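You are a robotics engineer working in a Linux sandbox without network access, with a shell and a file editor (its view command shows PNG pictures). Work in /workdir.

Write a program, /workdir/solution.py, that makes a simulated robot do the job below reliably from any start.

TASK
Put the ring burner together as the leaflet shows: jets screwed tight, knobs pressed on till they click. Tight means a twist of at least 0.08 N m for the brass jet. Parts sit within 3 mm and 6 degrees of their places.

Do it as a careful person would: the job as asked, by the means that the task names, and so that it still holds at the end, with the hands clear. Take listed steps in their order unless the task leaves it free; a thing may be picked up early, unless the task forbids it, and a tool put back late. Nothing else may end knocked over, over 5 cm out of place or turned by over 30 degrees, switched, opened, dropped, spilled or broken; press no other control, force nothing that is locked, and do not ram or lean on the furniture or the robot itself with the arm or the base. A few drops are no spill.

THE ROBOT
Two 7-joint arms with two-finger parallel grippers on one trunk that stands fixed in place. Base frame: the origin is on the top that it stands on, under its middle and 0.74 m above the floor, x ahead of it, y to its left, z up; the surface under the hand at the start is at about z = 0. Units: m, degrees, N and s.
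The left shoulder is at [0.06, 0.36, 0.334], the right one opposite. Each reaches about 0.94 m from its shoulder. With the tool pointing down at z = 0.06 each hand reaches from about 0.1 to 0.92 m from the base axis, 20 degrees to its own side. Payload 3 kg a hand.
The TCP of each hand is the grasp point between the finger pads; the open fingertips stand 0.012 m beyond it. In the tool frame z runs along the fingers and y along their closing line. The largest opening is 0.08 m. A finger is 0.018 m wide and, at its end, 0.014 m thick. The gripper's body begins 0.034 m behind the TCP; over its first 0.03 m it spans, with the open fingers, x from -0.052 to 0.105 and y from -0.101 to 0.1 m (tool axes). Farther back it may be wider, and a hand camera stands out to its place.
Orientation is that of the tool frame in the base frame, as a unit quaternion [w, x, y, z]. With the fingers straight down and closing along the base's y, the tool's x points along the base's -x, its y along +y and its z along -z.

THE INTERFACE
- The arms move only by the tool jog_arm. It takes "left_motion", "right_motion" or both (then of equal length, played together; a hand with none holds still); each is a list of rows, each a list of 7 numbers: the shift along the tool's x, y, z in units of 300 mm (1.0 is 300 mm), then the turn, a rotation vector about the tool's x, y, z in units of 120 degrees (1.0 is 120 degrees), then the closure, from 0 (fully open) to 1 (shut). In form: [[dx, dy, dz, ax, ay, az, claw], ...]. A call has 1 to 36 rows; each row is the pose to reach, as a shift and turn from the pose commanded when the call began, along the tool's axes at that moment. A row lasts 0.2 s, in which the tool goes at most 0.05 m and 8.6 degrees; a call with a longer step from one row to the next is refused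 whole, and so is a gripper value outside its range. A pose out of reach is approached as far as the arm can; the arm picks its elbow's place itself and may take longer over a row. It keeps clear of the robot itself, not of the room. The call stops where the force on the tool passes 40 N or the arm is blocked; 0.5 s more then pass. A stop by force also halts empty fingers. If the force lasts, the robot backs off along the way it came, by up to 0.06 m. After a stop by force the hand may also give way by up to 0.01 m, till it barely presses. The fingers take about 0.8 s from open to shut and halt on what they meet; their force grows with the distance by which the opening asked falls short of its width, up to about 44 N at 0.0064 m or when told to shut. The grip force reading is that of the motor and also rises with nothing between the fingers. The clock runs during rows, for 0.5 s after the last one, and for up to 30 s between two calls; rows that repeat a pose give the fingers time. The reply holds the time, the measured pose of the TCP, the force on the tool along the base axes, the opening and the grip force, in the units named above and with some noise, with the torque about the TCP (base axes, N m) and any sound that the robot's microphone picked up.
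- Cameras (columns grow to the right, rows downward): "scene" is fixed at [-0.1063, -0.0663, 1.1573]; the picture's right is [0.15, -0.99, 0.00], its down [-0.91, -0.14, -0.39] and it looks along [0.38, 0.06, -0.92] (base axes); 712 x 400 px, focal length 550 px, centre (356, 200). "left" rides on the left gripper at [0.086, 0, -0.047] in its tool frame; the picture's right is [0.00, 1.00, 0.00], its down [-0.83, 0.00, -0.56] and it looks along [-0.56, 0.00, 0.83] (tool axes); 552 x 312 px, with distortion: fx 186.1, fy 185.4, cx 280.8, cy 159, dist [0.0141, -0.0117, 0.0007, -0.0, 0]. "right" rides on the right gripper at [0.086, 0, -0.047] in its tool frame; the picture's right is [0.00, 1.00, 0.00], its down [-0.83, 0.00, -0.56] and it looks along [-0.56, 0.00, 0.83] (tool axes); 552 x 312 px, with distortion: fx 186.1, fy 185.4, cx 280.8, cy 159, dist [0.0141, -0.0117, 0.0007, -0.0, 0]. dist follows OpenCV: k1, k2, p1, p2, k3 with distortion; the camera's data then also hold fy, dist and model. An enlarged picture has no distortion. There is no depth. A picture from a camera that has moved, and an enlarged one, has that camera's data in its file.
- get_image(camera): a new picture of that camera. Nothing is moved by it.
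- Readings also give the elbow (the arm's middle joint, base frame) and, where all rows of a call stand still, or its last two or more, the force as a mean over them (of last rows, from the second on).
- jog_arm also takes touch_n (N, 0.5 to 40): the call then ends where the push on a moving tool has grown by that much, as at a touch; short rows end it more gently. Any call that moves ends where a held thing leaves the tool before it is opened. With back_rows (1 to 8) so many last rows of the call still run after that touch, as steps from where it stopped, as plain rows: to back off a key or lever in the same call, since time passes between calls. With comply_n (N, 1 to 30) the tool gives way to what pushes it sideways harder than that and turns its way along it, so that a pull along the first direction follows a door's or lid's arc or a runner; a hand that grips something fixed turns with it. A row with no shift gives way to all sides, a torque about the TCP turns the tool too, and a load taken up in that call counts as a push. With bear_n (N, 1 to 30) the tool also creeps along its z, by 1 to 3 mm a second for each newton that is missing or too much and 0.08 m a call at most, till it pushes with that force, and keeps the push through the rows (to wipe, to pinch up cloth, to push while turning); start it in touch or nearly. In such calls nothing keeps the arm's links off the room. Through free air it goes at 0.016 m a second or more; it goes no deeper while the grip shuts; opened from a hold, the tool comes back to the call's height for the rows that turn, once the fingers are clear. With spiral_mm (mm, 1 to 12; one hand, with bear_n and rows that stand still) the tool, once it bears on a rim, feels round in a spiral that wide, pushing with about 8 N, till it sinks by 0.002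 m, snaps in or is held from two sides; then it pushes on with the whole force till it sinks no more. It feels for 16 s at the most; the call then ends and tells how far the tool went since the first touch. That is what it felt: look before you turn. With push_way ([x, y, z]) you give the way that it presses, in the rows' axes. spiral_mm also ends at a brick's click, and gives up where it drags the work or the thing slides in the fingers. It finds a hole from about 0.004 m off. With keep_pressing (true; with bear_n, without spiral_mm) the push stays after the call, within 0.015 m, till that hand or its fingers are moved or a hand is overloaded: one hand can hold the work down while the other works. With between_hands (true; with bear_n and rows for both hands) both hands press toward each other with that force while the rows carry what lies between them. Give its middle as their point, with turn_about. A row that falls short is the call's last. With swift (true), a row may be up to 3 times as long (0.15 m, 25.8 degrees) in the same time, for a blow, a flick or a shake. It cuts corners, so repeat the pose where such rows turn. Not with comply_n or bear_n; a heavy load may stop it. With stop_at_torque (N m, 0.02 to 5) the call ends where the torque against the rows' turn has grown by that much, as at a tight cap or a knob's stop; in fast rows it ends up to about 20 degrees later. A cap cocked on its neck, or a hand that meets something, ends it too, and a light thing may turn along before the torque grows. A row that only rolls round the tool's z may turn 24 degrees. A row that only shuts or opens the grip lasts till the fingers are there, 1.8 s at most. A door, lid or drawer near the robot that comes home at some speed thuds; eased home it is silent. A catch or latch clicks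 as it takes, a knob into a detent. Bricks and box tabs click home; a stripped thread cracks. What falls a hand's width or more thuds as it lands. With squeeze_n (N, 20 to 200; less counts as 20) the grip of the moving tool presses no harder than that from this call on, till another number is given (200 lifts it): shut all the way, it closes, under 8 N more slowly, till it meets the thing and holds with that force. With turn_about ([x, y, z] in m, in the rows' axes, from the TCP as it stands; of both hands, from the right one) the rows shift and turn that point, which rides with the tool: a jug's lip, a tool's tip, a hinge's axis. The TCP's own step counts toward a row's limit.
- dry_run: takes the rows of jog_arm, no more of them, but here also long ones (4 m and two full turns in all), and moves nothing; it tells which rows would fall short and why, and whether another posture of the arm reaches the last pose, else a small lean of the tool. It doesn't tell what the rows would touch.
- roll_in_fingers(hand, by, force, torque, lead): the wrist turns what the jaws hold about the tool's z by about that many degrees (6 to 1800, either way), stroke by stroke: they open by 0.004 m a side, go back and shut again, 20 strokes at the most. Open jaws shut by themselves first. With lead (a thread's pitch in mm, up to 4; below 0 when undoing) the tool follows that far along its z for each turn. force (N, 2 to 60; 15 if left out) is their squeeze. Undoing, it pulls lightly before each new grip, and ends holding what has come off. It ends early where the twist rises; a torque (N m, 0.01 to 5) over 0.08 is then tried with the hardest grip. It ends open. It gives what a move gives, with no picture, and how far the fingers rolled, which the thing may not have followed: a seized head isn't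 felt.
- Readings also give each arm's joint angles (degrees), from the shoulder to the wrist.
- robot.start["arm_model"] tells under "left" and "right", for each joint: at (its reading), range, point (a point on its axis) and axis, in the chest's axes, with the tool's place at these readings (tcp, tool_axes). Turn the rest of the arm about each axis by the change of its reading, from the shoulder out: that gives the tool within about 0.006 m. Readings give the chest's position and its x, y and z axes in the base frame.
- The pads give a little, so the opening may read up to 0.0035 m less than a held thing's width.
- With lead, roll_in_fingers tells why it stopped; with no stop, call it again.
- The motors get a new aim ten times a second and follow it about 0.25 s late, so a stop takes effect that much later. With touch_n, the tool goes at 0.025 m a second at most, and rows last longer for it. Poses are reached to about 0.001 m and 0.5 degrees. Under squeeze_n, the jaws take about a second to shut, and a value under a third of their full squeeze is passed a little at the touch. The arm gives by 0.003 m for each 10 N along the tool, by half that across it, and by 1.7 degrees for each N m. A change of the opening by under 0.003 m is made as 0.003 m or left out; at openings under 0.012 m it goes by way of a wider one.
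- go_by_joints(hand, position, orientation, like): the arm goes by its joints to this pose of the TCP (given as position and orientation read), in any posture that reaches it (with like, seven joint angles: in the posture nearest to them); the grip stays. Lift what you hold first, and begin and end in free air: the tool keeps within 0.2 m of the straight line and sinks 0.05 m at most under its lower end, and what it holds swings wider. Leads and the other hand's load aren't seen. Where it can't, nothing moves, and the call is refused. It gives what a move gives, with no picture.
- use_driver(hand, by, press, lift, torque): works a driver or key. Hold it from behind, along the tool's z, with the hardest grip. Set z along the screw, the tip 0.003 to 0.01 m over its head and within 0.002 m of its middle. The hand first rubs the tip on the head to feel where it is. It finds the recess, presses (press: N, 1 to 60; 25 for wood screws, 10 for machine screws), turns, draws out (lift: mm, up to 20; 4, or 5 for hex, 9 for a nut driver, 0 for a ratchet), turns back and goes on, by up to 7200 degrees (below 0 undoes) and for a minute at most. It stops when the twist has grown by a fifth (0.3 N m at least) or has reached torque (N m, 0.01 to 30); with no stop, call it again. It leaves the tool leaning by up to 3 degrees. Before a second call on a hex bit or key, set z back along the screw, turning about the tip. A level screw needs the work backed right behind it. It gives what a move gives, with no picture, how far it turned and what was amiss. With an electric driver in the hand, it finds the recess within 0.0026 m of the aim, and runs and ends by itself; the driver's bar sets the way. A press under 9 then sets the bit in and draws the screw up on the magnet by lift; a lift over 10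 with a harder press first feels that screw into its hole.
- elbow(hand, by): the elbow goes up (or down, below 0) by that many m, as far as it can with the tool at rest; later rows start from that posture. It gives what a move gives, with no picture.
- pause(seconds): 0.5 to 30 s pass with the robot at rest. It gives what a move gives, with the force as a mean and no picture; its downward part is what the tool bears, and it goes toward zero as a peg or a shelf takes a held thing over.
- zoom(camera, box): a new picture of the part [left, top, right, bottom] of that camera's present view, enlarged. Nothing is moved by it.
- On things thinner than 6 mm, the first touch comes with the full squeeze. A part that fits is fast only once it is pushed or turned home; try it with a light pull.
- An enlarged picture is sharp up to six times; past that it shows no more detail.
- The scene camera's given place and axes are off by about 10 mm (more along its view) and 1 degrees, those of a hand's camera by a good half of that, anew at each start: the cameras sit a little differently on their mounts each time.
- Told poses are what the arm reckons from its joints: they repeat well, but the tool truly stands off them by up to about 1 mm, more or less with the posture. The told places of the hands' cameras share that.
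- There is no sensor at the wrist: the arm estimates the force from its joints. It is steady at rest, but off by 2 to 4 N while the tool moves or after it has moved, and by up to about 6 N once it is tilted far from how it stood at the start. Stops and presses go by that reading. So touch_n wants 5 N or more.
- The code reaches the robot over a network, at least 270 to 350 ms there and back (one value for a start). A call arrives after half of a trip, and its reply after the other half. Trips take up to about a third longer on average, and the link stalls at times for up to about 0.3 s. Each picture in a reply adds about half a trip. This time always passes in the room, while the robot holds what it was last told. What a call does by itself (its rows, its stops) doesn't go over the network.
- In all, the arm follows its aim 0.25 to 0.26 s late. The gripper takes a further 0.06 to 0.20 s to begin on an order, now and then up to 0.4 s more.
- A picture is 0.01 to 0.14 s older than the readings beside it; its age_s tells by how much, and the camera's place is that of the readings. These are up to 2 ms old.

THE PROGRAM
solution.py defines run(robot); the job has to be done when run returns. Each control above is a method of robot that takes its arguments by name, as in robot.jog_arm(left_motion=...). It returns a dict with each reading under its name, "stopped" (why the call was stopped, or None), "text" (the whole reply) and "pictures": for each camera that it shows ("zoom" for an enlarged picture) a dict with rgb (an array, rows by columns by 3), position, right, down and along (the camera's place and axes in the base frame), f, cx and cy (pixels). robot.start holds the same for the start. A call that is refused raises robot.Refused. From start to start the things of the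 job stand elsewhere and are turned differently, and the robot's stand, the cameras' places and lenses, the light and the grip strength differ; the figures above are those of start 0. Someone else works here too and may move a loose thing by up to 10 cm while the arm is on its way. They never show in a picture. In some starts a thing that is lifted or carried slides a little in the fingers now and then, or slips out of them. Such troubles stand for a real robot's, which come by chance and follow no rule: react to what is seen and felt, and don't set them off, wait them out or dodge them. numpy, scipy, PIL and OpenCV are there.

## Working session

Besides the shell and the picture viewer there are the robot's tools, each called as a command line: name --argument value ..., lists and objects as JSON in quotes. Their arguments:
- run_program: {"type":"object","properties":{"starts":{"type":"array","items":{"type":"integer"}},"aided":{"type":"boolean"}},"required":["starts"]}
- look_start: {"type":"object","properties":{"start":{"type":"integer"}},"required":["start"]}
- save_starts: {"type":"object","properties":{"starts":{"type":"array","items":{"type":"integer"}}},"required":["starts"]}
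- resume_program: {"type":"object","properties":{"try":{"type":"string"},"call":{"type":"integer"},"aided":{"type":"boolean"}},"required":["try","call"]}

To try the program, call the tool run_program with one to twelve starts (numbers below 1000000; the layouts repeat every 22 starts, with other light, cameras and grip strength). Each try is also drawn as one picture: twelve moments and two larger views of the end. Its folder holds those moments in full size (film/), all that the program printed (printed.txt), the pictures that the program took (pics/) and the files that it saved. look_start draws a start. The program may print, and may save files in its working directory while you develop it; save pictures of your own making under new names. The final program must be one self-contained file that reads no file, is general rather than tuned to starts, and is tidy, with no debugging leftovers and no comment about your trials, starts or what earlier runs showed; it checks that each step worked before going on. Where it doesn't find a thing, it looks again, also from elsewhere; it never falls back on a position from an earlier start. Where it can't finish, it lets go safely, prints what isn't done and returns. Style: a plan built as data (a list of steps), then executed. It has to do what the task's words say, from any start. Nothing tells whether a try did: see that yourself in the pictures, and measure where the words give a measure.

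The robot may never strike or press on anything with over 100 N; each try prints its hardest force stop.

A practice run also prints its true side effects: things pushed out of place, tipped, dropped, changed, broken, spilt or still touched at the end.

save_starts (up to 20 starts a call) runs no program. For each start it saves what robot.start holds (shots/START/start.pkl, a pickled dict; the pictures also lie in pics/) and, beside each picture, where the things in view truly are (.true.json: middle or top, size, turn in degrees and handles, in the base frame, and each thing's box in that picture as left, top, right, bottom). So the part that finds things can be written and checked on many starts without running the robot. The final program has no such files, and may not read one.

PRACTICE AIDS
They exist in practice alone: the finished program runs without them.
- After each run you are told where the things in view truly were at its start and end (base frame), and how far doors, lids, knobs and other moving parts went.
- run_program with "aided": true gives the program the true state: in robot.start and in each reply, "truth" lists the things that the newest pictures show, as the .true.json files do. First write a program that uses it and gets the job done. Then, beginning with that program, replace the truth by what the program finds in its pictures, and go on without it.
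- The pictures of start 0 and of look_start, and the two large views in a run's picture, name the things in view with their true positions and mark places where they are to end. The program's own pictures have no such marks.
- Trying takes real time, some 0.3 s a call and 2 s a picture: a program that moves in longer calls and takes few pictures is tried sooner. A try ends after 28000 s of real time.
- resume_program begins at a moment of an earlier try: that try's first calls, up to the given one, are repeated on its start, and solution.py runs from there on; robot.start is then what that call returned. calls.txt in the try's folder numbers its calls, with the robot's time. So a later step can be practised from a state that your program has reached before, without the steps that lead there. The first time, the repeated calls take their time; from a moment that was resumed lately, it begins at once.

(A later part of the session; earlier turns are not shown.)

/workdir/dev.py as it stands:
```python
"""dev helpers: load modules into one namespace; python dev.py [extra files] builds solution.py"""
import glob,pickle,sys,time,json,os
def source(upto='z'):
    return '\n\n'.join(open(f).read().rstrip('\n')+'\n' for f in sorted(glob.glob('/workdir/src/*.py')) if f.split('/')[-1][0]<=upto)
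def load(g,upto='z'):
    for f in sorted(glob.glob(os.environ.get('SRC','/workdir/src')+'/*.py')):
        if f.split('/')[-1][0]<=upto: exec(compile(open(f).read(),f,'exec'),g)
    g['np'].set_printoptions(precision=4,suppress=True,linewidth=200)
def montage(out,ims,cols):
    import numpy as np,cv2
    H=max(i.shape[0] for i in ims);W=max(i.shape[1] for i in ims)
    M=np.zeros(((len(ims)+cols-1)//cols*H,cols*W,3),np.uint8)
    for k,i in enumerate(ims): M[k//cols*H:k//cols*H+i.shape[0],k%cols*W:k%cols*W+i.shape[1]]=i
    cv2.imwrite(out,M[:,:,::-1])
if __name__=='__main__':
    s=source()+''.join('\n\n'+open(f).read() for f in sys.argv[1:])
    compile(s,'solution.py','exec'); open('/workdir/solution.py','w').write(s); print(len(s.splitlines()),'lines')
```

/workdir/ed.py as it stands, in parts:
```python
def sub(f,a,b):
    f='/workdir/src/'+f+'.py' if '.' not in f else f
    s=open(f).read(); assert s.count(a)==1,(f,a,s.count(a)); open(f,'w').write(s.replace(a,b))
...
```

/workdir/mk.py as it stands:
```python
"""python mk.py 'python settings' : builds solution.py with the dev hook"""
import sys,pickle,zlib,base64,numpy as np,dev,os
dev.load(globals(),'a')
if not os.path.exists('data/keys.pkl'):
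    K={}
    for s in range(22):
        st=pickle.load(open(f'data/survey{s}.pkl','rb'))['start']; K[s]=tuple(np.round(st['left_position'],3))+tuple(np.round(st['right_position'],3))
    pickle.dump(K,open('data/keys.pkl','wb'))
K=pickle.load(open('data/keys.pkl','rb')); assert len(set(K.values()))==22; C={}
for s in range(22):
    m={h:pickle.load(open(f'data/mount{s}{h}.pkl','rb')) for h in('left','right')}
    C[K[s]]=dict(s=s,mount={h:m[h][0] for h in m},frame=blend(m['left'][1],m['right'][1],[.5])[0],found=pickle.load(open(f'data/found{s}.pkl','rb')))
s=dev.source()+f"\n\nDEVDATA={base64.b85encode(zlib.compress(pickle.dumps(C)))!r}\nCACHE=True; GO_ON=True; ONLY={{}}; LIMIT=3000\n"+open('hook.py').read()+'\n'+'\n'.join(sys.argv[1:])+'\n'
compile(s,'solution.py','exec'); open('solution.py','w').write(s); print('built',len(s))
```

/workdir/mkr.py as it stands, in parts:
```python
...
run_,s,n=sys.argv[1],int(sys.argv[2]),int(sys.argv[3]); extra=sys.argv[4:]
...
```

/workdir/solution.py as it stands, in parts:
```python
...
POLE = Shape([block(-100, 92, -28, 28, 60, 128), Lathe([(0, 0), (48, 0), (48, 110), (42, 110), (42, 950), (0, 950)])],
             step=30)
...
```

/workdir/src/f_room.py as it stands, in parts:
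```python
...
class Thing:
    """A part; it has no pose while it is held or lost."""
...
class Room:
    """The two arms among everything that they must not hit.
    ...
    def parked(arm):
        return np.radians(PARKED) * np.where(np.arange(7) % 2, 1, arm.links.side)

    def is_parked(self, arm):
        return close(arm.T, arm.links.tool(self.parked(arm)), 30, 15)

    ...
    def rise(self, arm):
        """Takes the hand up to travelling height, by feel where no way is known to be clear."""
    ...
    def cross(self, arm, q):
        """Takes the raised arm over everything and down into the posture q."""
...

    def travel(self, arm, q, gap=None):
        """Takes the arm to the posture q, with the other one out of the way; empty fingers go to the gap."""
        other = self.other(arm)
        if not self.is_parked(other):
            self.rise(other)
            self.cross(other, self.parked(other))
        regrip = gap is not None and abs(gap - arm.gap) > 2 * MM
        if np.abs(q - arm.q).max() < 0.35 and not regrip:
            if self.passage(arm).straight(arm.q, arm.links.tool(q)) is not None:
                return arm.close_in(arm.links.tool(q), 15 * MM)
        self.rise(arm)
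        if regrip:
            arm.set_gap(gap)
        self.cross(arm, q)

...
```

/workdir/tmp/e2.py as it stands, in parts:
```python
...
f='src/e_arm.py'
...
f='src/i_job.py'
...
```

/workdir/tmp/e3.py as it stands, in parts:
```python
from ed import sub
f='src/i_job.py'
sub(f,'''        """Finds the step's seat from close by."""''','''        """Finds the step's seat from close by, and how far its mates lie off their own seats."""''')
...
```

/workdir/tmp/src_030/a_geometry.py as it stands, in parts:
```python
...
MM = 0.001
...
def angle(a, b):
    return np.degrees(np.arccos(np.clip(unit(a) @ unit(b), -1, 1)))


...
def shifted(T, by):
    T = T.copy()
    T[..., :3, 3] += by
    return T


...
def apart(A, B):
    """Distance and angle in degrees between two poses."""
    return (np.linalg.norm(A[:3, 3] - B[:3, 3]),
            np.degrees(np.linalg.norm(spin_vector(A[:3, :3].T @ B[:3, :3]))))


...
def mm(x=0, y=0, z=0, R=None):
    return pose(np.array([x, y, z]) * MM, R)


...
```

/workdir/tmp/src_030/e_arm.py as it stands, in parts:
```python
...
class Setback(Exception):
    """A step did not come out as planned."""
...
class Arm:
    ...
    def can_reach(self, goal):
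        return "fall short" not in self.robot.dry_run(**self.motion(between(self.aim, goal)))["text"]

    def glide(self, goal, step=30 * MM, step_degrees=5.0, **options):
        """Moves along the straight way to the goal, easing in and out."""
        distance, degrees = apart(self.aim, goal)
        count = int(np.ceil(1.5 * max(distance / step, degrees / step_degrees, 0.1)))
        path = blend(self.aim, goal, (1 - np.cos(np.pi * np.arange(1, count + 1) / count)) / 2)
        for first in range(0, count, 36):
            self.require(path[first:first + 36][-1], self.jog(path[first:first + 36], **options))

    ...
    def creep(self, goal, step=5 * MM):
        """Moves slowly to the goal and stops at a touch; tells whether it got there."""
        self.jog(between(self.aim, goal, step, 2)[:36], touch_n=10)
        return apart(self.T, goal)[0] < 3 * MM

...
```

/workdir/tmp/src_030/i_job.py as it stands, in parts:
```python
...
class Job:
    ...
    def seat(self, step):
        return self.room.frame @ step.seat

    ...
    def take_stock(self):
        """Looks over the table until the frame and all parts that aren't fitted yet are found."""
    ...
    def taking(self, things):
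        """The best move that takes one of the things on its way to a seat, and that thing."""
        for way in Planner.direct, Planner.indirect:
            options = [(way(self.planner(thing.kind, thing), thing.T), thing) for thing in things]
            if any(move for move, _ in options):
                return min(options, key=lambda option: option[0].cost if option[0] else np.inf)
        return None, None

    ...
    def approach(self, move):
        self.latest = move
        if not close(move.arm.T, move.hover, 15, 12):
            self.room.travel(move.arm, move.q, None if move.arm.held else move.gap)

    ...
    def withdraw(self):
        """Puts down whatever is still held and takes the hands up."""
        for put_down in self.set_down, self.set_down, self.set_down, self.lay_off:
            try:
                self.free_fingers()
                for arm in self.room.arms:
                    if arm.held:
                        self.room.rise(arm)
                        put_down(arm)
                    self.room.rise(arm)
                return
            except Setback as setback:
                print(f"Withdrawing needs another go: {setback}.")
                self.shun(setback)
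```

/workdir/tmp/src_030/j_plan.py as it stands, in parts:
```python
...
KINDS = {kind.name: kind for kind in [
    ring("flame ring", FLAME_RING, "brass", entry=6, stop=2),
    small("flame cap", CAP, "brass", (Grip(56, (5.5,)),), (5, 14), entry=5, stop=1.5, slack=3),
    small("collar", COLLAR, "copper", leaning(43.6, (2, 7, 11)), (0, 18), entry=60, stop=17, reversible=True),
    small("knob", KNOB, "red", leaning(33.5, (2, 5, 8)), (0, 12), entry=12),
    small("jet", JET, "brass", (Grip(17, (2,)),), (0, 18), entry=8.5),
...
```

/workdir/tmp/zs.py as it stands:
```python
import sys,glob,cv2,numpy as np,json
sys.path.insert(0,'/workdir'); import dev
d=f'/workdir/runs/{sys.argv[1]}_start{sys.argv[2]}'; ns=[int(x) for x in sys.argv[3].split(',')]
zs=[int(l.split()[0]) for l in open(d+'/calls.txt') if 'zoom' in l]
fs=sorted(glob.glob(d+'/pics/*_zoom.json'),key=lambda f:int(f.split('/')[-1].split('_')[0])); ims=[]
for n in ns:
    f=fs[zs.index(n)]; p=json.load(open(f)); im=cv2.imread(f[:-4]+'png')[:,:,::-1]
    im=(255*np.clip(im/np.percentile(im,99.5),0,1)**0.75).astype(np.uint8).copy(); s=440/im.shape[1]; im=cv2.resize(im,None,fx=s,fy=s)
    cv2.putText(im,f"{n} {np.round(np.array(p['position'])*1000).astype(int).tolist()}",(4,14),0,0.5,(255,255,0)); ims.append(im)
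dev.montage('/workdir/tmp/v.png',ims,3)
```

```bash
cd /workdir && cat mkr.py; cat > res200.py <<'E'
_stock=Job.take_stock; _cal=Job.calibrate_cameras
def cal(s):
    _cal(s)
    for st in s.plan.values():
        if st.name=='left collar': break
        th=Thing(st.kind,s.seat(st),True); s.done[st.name]=th
Job.calibrate_cameras=cal
_carry0=Job.carry_out
_wait=Job.waiting
def waiting(s):
    w=_wait(s)
    return [] if 'left collar' in s.done else w
Job.waiting=waiting
def carry(s,step):
    if s.room.frame is None: s.take_stock(); return
    _carry0(s,step)
Job.carry_out=carry
E
python mk.py "LIMIT=2500; CACHE=False; GO_ON=False" "$(cat res200.py)"
```

```text
"""python mkr.py RUN START CALL : dev build that takes over the job's state of an earlier try; prints the call number to resume from"""
import sys,subprocess,zlib,base64
run_,s,n=sys.argv[1],int(sys.argv[2]),int(sys.argv[3]); extra=sys.argv[4:]
exec(open('/workdir/vdev.py').read())
R=records(run_,s); r=[x for x in R if x['n']<=n][-1]
st=pickle.load(open(f'data/survey{s%22}.pkl','rb'))['start']
d=dict(frame=r['frame'],board=r['board'],holders=r['holders'],things=r['things'],arm_model=st['arm_model'],mount={h:[x for x in R if x['hand']==h][0]['mount'] for h in('left','right')})
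code=f'''
RS=pickle.loads(zlib.decompress(base64.b85decode({base64.b85encode(zlib.compress(pickle.dumps(d)))!r})))
_init=Job.__init__; _carry=Job.carry_out
def _new(s,robot,plan):
    robot.start.setdefault('arm_model',RS['arm_model']); _init(s,robot,plan); room=s.room
    room.frame,room.board,room.holders=RS['frame'],RS['board'],RS['holders']
    for a in room.arms: a.mount=RS['mount'][a.name]
    room.things=[Thing(KINDS[k],T,f) for k,T,f in RS['things']]
    for t in room.things:
        if t.fitted: s.done[min((p for p in plan if p.kind is t.kind),key=lambda p:apart(s.seat(p),t.T)[0]).name]=t
Job.__init__=_new
Job.carry_out=lambda s,step: None if step.name in s.done else _carry(s,step)
'''
subprocess.run([sys.executable,'mk.py','LIMIT=3000; CACHE=False; GO_ON=False',code,*extra])
ref=[int(l.split()[0]) for l in open(r['dir']+'/log.txt') if 'REFUSED' in l]
print('record',r['n'],r['tag'],'resume at call',n-sum(k<=n for k in ref))
built 187901
```

resume_program --try "030_start200" --call 387 --aided true

```text
start 200: the program ran to its end; ended at 3636 s after 2040 calls; force stops 0; side effects: none; picture: runs/032_start200/film.png
truly, at the start (base frame, m): burner frame middle [0.362, -0.235, 0.041], turned -90.0 degrees; mixing tube middle [0.153, 0.111, 0.032], turned -179.0 degrees; copper air collar middle [0.237, 0.219, 0.015], turned 3.0 degrees; mixing tube middle [0.213, 0.0, 0.042], turned -69.0 degrees; copper air collar middle [0.142, 0.005, 0.009], turned -133.0 degrees; mixing tube middle [0.166, -0.077, 0.032], turned 35.0 degrees; copper air collar middle [0.177, -0.247, 0.015], turned -6.0 degrees; burner ring middle [0.495, 0.115, 0.019], turned -2.0 degrees; centre burner cup middle [0.311, -0.049, 0.019], turned -86.0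 degrees; brass flame ring middle [0.44, -0.61, 0.018], turned -105.0 degrees; brass flame cap middle [0.49, -0.045, 0.019], turned -90.0 degrees; pan support middle [0.27, -0.5, 0.056], turned 0.0 degrees; pan support middle [0.27, -0.548, 0.056], turned 0.0 degrees; pan support middle [0.27, -0.596, 0.056], turned 0.0 degrees; pan support middle [0.27, -0.644, 0.056], turned 0.0 degrees; brass jet middle [0.39, -0.42, 0.022], turned -90.0 degrees
truly, at the end (base frame, m): burner frame middle [0.362, -0.235, 0.041], turned -90.0 degrees; mixing tube middle [0.38, -0.303, 0.062], turned 136.0 degrees; copper air collar middle [0.38, -0.236, 0.043], turned -29.0 degrees; mixing tube middle [0.38, -0.235, 0.062], turned -115.0 degrees; copper air collar middle [0.142, 0.006, 0.009], turned -133.0 degrees; mixing tube middle [0.38, -0.166, 0.062], turned 111.0 degrees; copper air collar middle [0.121, -0.236, 0.009], turned -6.0 degrees; burner ring middle [0.495, 0.115, 0.019], turned -2.0 degrees; centre burner cup middle [0.311, -0.049, 0.019], turned -86.0 degrees; brass flame ring middle [0.44, -0.61, 0.018], turned -105.0 degrees; brass flame cap middle [0.49, -0.045, 0.019], turned -90.0 degrees; brass jet middle [0.38, -0.235, 0.05], turned -22.0 degrees; brass jet middle [0.38, -0.303, 0.05], turned -2.0 degrees; brass jet middle [0.38, -0.167, 0.05], turned 57.0 degrees
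Stopped: dev time limit.
Not done: middle jet, right jet, left jet, middle tube, right tube, left tube, middle collar, right collar, left collar, cup, burner ring, flame ring, flame cap, pan support 1, pan support 2, pan support 3, pan support 4, right knob, left knob.
real 2514 cpu 70 sim 3634 calls 2040
```

```bash
cd /workdir && python dev.py && diff tmp/solution_030.py solution.py
d=runs/032_start200; head -12 $d/log.txt | cut -c1-160; grep -c "take_stock" $d/log.txt; grep -c "spot" $d/log.txt; ls /tmp/bash_jobs.$UID | wc -l; ps aux --sort=-%cpu | head -4 | cut -c1-150; cat drops.py
```

```text
2378 lines
952c952
< POLE = Shape([block(-100, 92, -28, 28, 60, 128), Lathe([(0, 0), (48, 0), (48, 110), (42, 110), (42, 950), (0, 950)])],
---
> POLE = Shape([block(-115, 73, -28, 28, 88, 108), Lathe([(0, 0), (49, 0), (49, 48), (42, 60), (42, 950), (0, 950)])],
   0    0.0 > take_stock
   1 1102.1  . go_b l   (577.4 256.5 284.9) t8 F [-2, -1, 0] g80.0 q12,1,-3,124,9,59,6 off4  
   2 1104.5  . go_b l   (309.4 531.1 296.1) t30 F [-1, -2, 0] g80.0 q-34,-29,-12,152,15,78,40 off0  
   7 1109.5  . go_b l   (309.6 188.9 296.9) t30 F [0, 1, -1] g80.0 q34,-29,12,152,-16,79,-40 off0  
  12 1114.5  . go_b l   (310.2 -51.1 296.8) t30 F [-1, 0, 0] g80.0 q94,8,-32,113,-9,87,-25 off3  
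  17 1118.8  . go_b l   (559.5 412.0 326.5) t13 F [-2, -1, -1] g80.0 q54,-4,-56,120,-12,72,-13 off1  
  18 1121.0  . go_b l   (250.4 838.9 292.6) t3 F [0, -1, 0] g80.0 q13,-17,-79,128,-18,57,1 off2  
  19 1123.4  . jog_ r 1  (251.6 -838.3 292.1) t3 F [0, 0, 0] g80.0   
  20 1127.3  . go_b r   (309.8 -691.0 296.5) t30 F [0, 0, 0] g80.0 q-84,-5,23,128,16,84,23 off4  
  25 1131.8  . go_b r   (309.8 -470.9 296.8) t30 F [0, 0, 0] g80.0 q-44,-37,4,158,25,81,40 off1  
  30 1137.4  . go_b r   (310.3 -149.2 296.5) t30 F [0, -2, 1] g80.0 q39,-23,11,146,-15,80,-35 off1  
  35 1142.0  . go_b r   (474.7 -445.9 314.1) t9 F [0, 1, 1] g80.0 q26,-19,-33,137,-16,68,-18 off0  
20
0
3
USER       PID %CPU %MEM    VSZ   RSS TTY      STAT START   TIME COMMAND
root         1  0.4  0.3  67516 15048 ?        S<Ll Dec29   7:34 /process_api --firecracker-init --addr 0.0.0.0:2024 --max-ws-buffer-size 32768 --bloc
root     14715  0.0  0.0      0     0 ?        I    01:00   0:01 [kworker/1:0-mm_percpu_wq]
RNG=np.random.default_rng(); D.carry=False; _lift=Job.lift; _swing=Arm.swing
def dropped(arm):
    kind=arm.held.kind; arm.held=None; arm.set_gap(0); log('DROPPED',kind.name,fT(arm.T)); raise Setback(f'test drop {kind.name}')
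def lift(self,arm):
    r=RNG.random()/(0.2 if arm.held.kind.name=='jet' else 0.36); D.carry=0.78<r<1
    if r>0.78: return _lift(self,arm)
    arm.glide(shifted(arm.aim, 35 * MM * Z), 10 * MM); q=self.room.passage(arm).raised(arm.q)
    if q is None: return self.room.rise(arm)
    m=arm.motion(blend(arm.aim,arm.links.tool(q),(1-np.cos(np.pi*np.arange(1,8)/7))/2)); rows=m[arm.name+'_motion']
    for row in rows[RNG.integers(0,6):]: row[6]=max(0,1-(arm.gap+4*MM)/FULL_GAP)
    arm.read(arm.robot.jog_arm(**m)); dropped(arm)
def swing_(arm,q,halvings=3):
    if D.carry and arm.held:
        D.carry=False; _swing(arm,arm.q+(q-arm.q)*RNG.uniform(0.15,1)); held,arm.held=arm.held,None; arm.set_gap(arm.gap+4*MM); arm.held=held; dropped(arm)
    return _swing(arm,q,halvings)
Job.lift=lift; Arm.swing=swing_
```

```bash
cd /workdir && cat > exp33.py <<'E'
def probe(s,step):
    room=s.room; t0=time.time()
    for th in list(room.things):
        if th.kind.name=='collar' and th.T[0,3]<0.15: real=th
    for name,x,y in [('collar',85,50),('collar',50,62),('collar',76,-20),('knob',70,-35),('tube',60,-60),('jet',62,20)]:
        if time.time()-t0>420: break
        th=Thing(KINDS[name],mm(x,y,0)); room.things.append(th); room.shunned=[]
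        try:
            move=s.taking([th])[0]
            if move is None: print(name,x,y,'no plan')
            else:
                arm=move.arm; s.approach(move); arm.glide(move.hover); ok=arm.can_reach(move.final); got=ok and arm.creep(move.final)
                print(name,x,y,arm.name,'tilt',round(angle(move.final[:3,2],-Z)),'reach',ok,'arrived',got,'off',np.round(apart(arm.T,move.final),4),'F',np.round(arm.force))
                arm.glide(shifted(arm.aim,35*MM*Z),10*MM); room.rise(arm)
        except Setback as e: print(name,x,y,'setback',e)
        room.things.remove(th)
    raise Setback('probe over')
Job.carry_out=probe
E
python mk.py "LIMIT=600; CACHE=True; GO_ON=False" "$(cat exp33.py)"
python - <<'E'
import cv2,dev
ims=[]
for s in range(201,212):
    im=cv2.imread(f'runs/030_start{s}/film.png')[620:980,:640,::-1]; im=cv2.resize(im,None,fx=0.8,fy=0.8).copy(); cv2.putText(im,str(s),(4,20),0,0.7,(255,255,255),2); ims.append(im)
dev.montage('tmp/v.png',ims,3)
E
```

```text
built 188442
```

run_program --starts '[2]' --aided true

```text
start 2: the program ran to its end; ended at 92 s after 31 calls; force stops 0; side effects: none; picture: runs/033_start2/film.png
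truly, at the start (base frame, m): burner frame middle [0.362, -0.235, 0.041], turned -90.0 degrees; mixing tube middle [0.153, 0.111, 0.032], turned -179.0 degrees; copper air collar middle [0.237, 0.219, 0.015], turned 3.0 degrees; mixing tube middle [0.213, 0.0, 0.042], turned -69.0 degrees; copper air collar middle [0.142, 0.005, 0.009], turned -133.0 degrees; mixing tube middle [0.166, -0.077, 0.032], turned 35.0 degrees; copper air collar middle [0.177, -0.247, 0.015], turned -6.0 degrees; burner ring middle [0.495, 0.115, 0.019], turned -2.0 degrees; centre burner cup middle [0.311, -0.049, 0.019], turned -86.0 degrees; brass flame ring middle [0.44, -0.61, 0.018], turned -105.0 degrees; brass flame cap middle [0.49, -0.045, 0.019], turned -90.0 degrees; pan support middle [0.27, -0.5, 0.056], turned 0.0 degrees; pan support middle [0.27, -0.548, 0.056], turned 0.0 degrees; pan support middle [0.27, -0.596, 0.056], turned 0.0 degrees; pan support middle [0.27, -0.644, 0.056], turned 0.0 degrees; brass jet middle [0.39, -0.42, 0.022], turned -90.0 degrees
truly, at the end (base frame, m): burner frame middle [0.362, -0.235, 0.041], turned -90.0 degrees; mixing tube middle [0.153, 0.111, 0.032], turned -179.0 degrees; copper air collar middle [0.237, 0.219, 0.015], turned 3.0 degrees; mixing tube middle [0.213, 0.0, 0.042], turned -69.0 degrees; copper air collar middle [0.142, 0.005, 0.009], turned -133.0 degrees; mixing tube middle [0.166, -0.077, 0.032], turned 35.0 degrees; burner ring middle [0.495, 0.115, 0.019], turned -2.0 degrees; centre burner cup middle [0.311, -0.049, 0.019], turned -86.0 degrees; brass flame ring middle [0.44, -0.61, 0.018], turned -105.0 degrees; brass flame cap middle [0.49, -0.045, 0.019], turned -90.0 degrees; pan support middle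 [0.27, -0.5, 0.056], turned 0.0 degrees; pan support middle [0.27, -0.548, 0.056], turned 0.0 degrees; pan support middle [0.27, -0.596, 0.056], turned 0.0 degrees; pan support middle [0.27, -0.644, 0.056], turned 0.0 degrees; brass jet middle [0.39, -0.42, 0.022], turned -90.0 degrees; brass jet middle [0.445, -0.451, 0.018], turned 16.0 degrees
collar 85 50 right tilt 30 reach True arrived True off [0.0005 0.239 ] F [ 1. -0.  1.]
collar 50 62 right tilt 30 reach True arrived True off [0.0008 0.1926] F [-1. -2.  1.]
collar 76 -20 no plan
knob 70 -35 no plan
tube 60 -60 left tilt 30 reach True arrived True off [0.0004 0.0016] F [-0. -2.  2.]
jet 62 20 no plan
Stopped: probe over.
Not done: middle jet, right jet, left jet, middle tube, right tube, left tube, middle collar, right collar, left collar, cup, burner ring, flame ring, flame cap, pan support 1, pan support 2, pan support 3, pan support 4, right knob, left knob.
real 98 cpu 35 sim 92 calls 31
```

View /workdir/tmp/v.png

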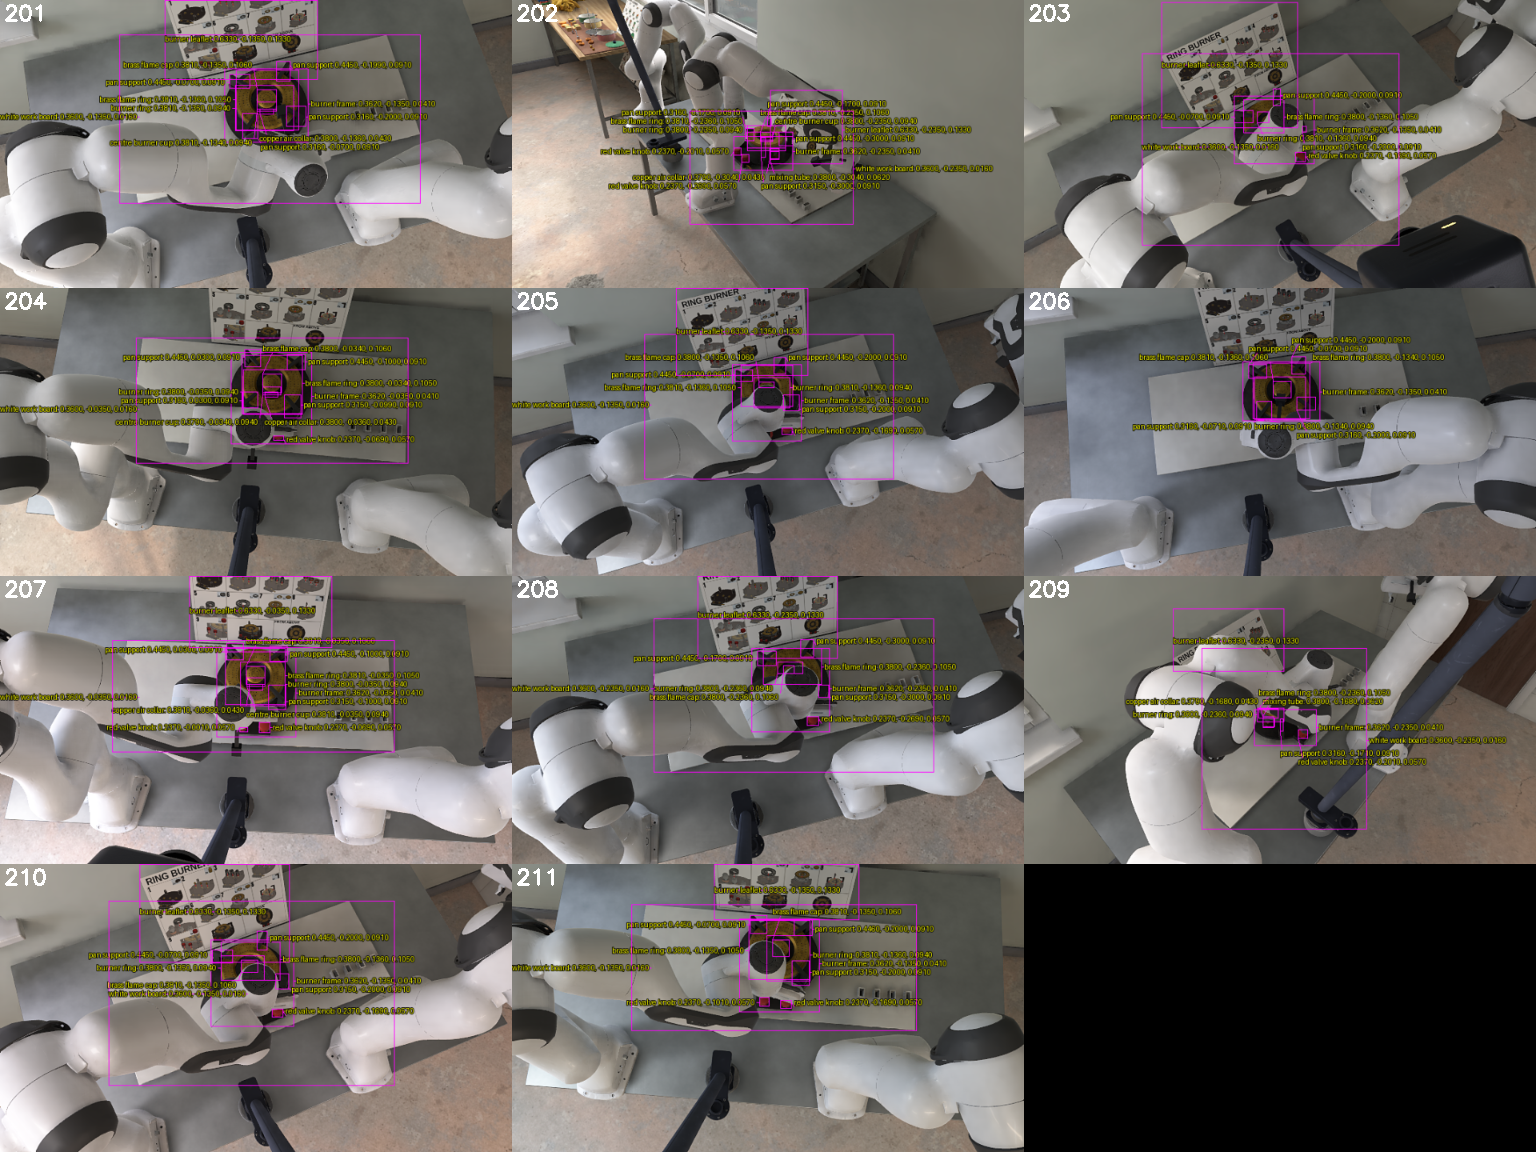

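```bash
cd /workdir && PYTHONPATH=. python - <<'E'
from ed import *
sub('src/f_room.py','''    def travel(self, arm, q, gap=None):
        """Takes the arm to the posture q, with the other one out of the way; empty fingers go to the gap."""
        other = self.other(arm)
        if not self.is_parked(other):
            self.rise(other)
            self.cross(other, self.parked(other))
''','''    def park(self, arm):
        if not self.is_parked(arm):
            self.rise(arm)
            self.cross(arm, self.parked(arm))

    def travel(self, arm, q, gap=None):
        """Takes the arm to the posture q, with the other one out of the way; empty fingers go to the gap."""
        self.park(self.other(arm))
''')
sub('src/i_job.py','''        """Puts down whatever is still held and takes the hands up."""''','''        """Puts down whatever is still held and takes the hands away from the work."""''')
sub('src/i_job.py','''                    self.room.rise(arm)
                return
''','''                    self.room.rise(arm)
                for arm in self.room.arms:
                    self.room.park(arm)
                return
''')
E
python dev.py
python - <<'E'
import glob,json,numpy as np
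d='runs/030_start205'; C=[l.split() for l in open(d+'/calls.txt')]; zs=[int(c[0]) for c in C if c[3]=='zoom']
fs=sorted(glob.glob(d+'/pics/*_zoom.json'),key=lambda f:int(f.split('/')[-1].split('_')[0]))
print([(n,np.round(np.array(json.load(open(f))['position'])*1000).astype(int).tolist()) for n,f in zip(zs,fs) if 470<n<600])
E
```

```text
2382 lines
[(473, [463, -66, 180]), (474, [463, -66, 180]), (475, [463, -66, 180]), (484, [463, -60, 231]), (486, [464, -66, 178]), (487, [464, -66, 178]), (488, [464, -66, 178]), (497, [462, -65, 231]), (500, [240, 31, 104]), (506, [240, 32, 136]), (507, [240, 32, 136]), (517, [291, -70, 180]), (518, [291, -70, 180]), (519, [291, -70, 180]), (527, [289, -70, 207]), (528, [289, -70, 207]), (529, [289, -70, 207]), (536, [334, -643, 129]), (545, [424, -236, 189]), (546, [424, -236, 189]), (547, [424, -236, 189]), (555, [430, -237, 224]), (556, [430, -237, 224]), (557, [430, -237, 224]), (565, [429, 143, 132]), (574, [305, -93, 190]), (575, [305, -93, 190]), (576, [305, -93, 190]), (586, [305, -92, 224]), (587, [305, -92, 225]), (588, [305, -92, 225]), (593, [375, -400, 193])]
```

```bash
cd /workdir && python - <<'E'
import glob,json,numpy as np
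d='runs/030_start205'; C=[l.split() for l in open(d+'/calls.txt')]; zs=[int(c[0]) for c in C if c[3]=='zoom']
fs=sorted(glob.glob(d+'/pics/*_zoom.json'),key=lambda f:int(f.split('/')[-1].split('_')[0]))
print([(n,np.round(np.array(json.load(open(f))['position'])*1000).astype(int).tolist()) for n,f in zip(zs,fs) if 590<n<690])
print(' '.join(f"{c[0]}:{float(c[1]):.0f}{c[3][0]}" for c in C if 590<int(c[0])<680))
E
```

```text
[(593, [375, -400, 193]), (603, [240, -277, 220]), (604, [240, -277, 220]), (610, [419, 560, 361]), (611, [419, 560, 360]), (612, [419, 560, 361]), (613, [419, 560, 360]), (615, [419, 339, 361]), (616, [419, 339, 361]), (617, [419, 339, 361]), (618, [419, 339, 361]), (620, [419, 120, 360]), (621, [419, 120, 360]), (622, [419, 120, 360]), (623, [419, 120, 360]), (628, [421, -540, 360]), (629, [421, -540, 360]), (630, [421, -540, 360]), (631, [421, -540, 360]), (633, [421, -320, 360]), (634, [421, -320, 360]), (635, [421, -320, 360]), (636, [421, -320, 360]), (638, [421, -101, 360]), (639, [421, -101, 360]), (640, [421, -101, 360]), (641, [421, -101, 360]), (650, [473, 123, 210]), (661, [240, -276, 220]), (662, [240, -276, 220]), (663, [240, -276, 220]), (671, [240, -276, 233]), (672, [240, -276, 233]), (673, [240, -276, 233]), (680, [403, -547, 166]), (689, [232, 11, 198])]
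591:1531g 592:1533j 593:1533z 594:1534j 595:1535d 596:1538j 597:1540j 598:1542j 599:1544j 600:1548g 601:1552g 602:1556j 603:1557z 604:1559z 605:1564j 606:1566g 607:1567j 608:1568j 609:1573g 610:1574z 611:1574z 612:1575z 613:1576z 614:1578g 615:1578z 616:1579z 617:1580z 618:1580z 619:1583g 620:1584z 621:1584z 622:1585z 623:1585z 624:1588g 625:1590g 626:1591j 627:1593g 628:1594z 629:1594z 630:1595z 631:1595z 632:1599g 633:1599z 634:1600z 635:1601z 636:1601z 637:1604g 638:1604z 639:1605z 640:1606z 641:1606z 642:1639g 643:1642g 644:1644j 645:1648g 646:1650g 647:1652g 648:1654g 649:1656j 650:1657z 651:1659j 652:1660d 653:1663j 654:1665j 655:1667j 656:1669j 657:1674g 658:1677g 659:1679g 660:1684j 661:1684z 662:1686z 663:1686z 664:1688j 665:1688d 666:1690j 667:1695j 668:1697j 669:1698j 670:1700j 671:1700z 672:1701z 673:1702z 674:1713g 675:1715g 676:1718g 677:1720j 678:1726g 679:1728j
```

```bash
cd /workdir && python tmp/zs.py 030 205 473,474,484,486,487,497,517,518,527; python - <<'E'
d='runs/030_start205'; C=[l.split() for l in open(d+'/calls.txt')]
print(' '.join(f"{c[0]}:{float(c[1]):.0f}{c[3][0]}" for c in C if 460<int(c[0])<530))
E
```

```text
461:1198z 462:1200z 463:1203z 464:1206z 465:1208j 466:1208d 467:1211j 468:1214j 469:1216j 470:1218j 471:1221g 472:1225j 473:1225z 474:1229z 475:1230z 476:1232j 477:1232d 478:1234j 479:1237j 480:1240j 481:1257j 482:1274j 483:1276j 484:1276z 485:1283j 486:1283z 487:1287z 488:1287z 489:1289j 490:1289d 491:1291j 492:1294j 493:1297j 494:1314j 495:1331j 496:1333j 497:1333z 498:1343g 499:1351j 500:1351z 501:1356j 502:1358j 503:1359j 504:1361j 505:1362j 506:1363z 507:1368z 508:1370j 509:1371j 510:1372d 511:1375j 512:1377j 513:1380j 514:1382j 515:1385g 516:1388j 517:1389z 518:1393z 519:1394z 520:1395j 521:1396d 522:1398j 523:1401j 524:1403j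 525:1404j 526:1406j 527:1407z 528:1407z 529:1408z
```

View /workdir/tmp/v.png

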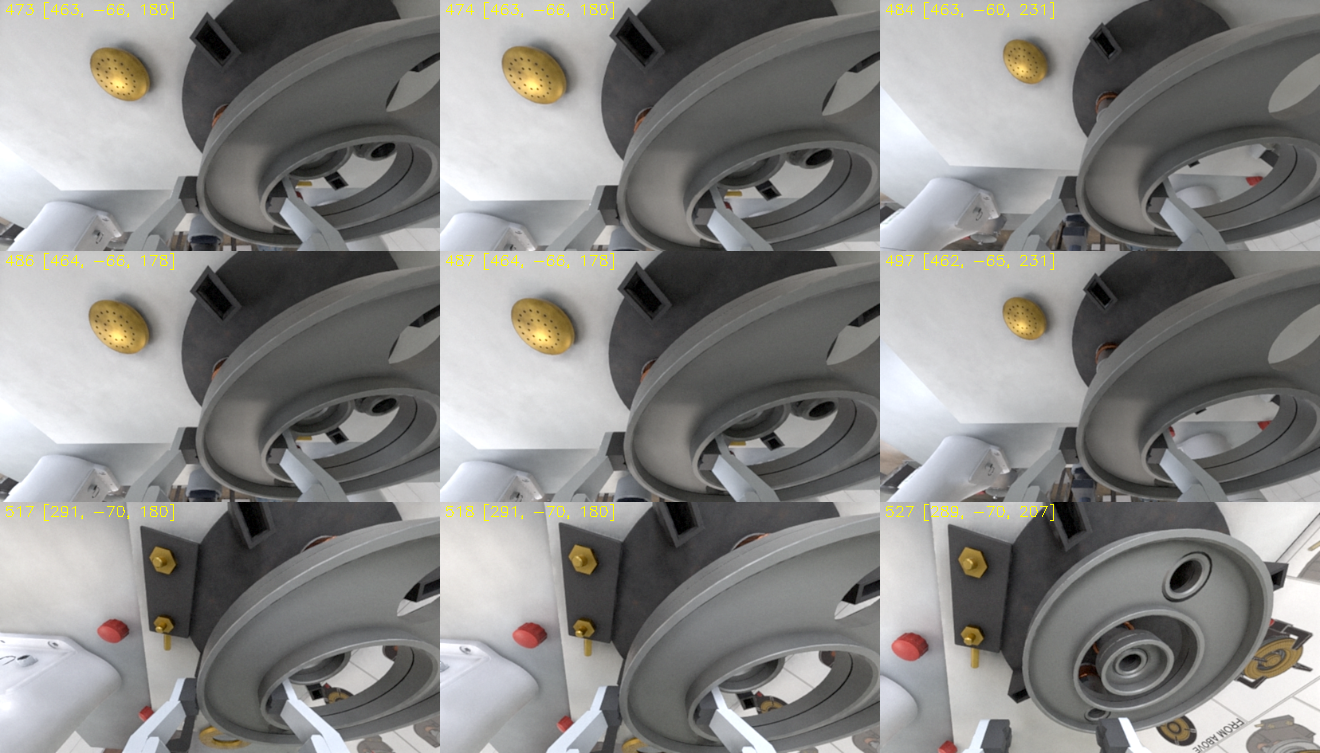

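```bash
cd /workdir && export OMP_NUM_THREADS=1 OPENBLAS_NUM_THREADS=1 && (timeout 400 python tmp/t82.py 028:109 028:131 > tmp/r2.txt 2>&1 &) ; timeout 400 python tmp/t82.py 028:58 028:106; sleep 20; cat tmp/r2.txt; python dev.py && cp -r src tmp/src_034 && cp solution.py tmp/solution_034.py && grep -c "DEVDATA\|pickle" solution.py
```

```text
028:58 14 flame r 0.78; flame c 0.46; collar 0.56; knob 0.52; jet 0.38; burner  0.63; tube 0.44; pan sup 0.51; cup 0.56 67s
    extra: tube 0.22; cup 0.53; burner  0.03; pan sup 0.13; jet 0.00 148s
028:106 18 flame r 0.64; flame c 0.37; collar 0.55; knob 0.52; jet 0.39; burner  0.47; tube 0.37; pan sup 0.44; cup 0.33 74s
    extra: tube 0.23; cup 0.41; burner  0.02; pan sup 0.18; jet 0.00 143s
028:109 21 flame r 0.67; flame c 0.44; collar 0.50; knob 0.51; jet 0.35; burner  0.51; tube 0.31; pan sup 0.48; cup 0.42 78s
    extra: tube 0.16; cup 0.49; pan sup 0.18; jet 0.00 164s
028:131 21 flame r 0.61; flame c 0.42; collar 0.53; knob 0.35; jet 0.41; burner  0.48; tube 0.33; pan sup 0.41; cup 0.42 75s
2382 lines
0
```

```bash
cd /workdir && sleep 20; tail -2 tmp/r2.txt; pkill -f t82.py; cmp solution.py tmp/solution_034.py && echo same
```

```text
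028:131 21 flame r 0.61; flame c 0.42; collar 0.53; knob 0.35; jet 0.41; burner  0.48; tube 0.33; pan sup 0.41; cup 0.42 75s
    extra: tube 0.19; cup 0.53; burner  -0.00; pan sup 0.15; jet 0.01 155s
same
```

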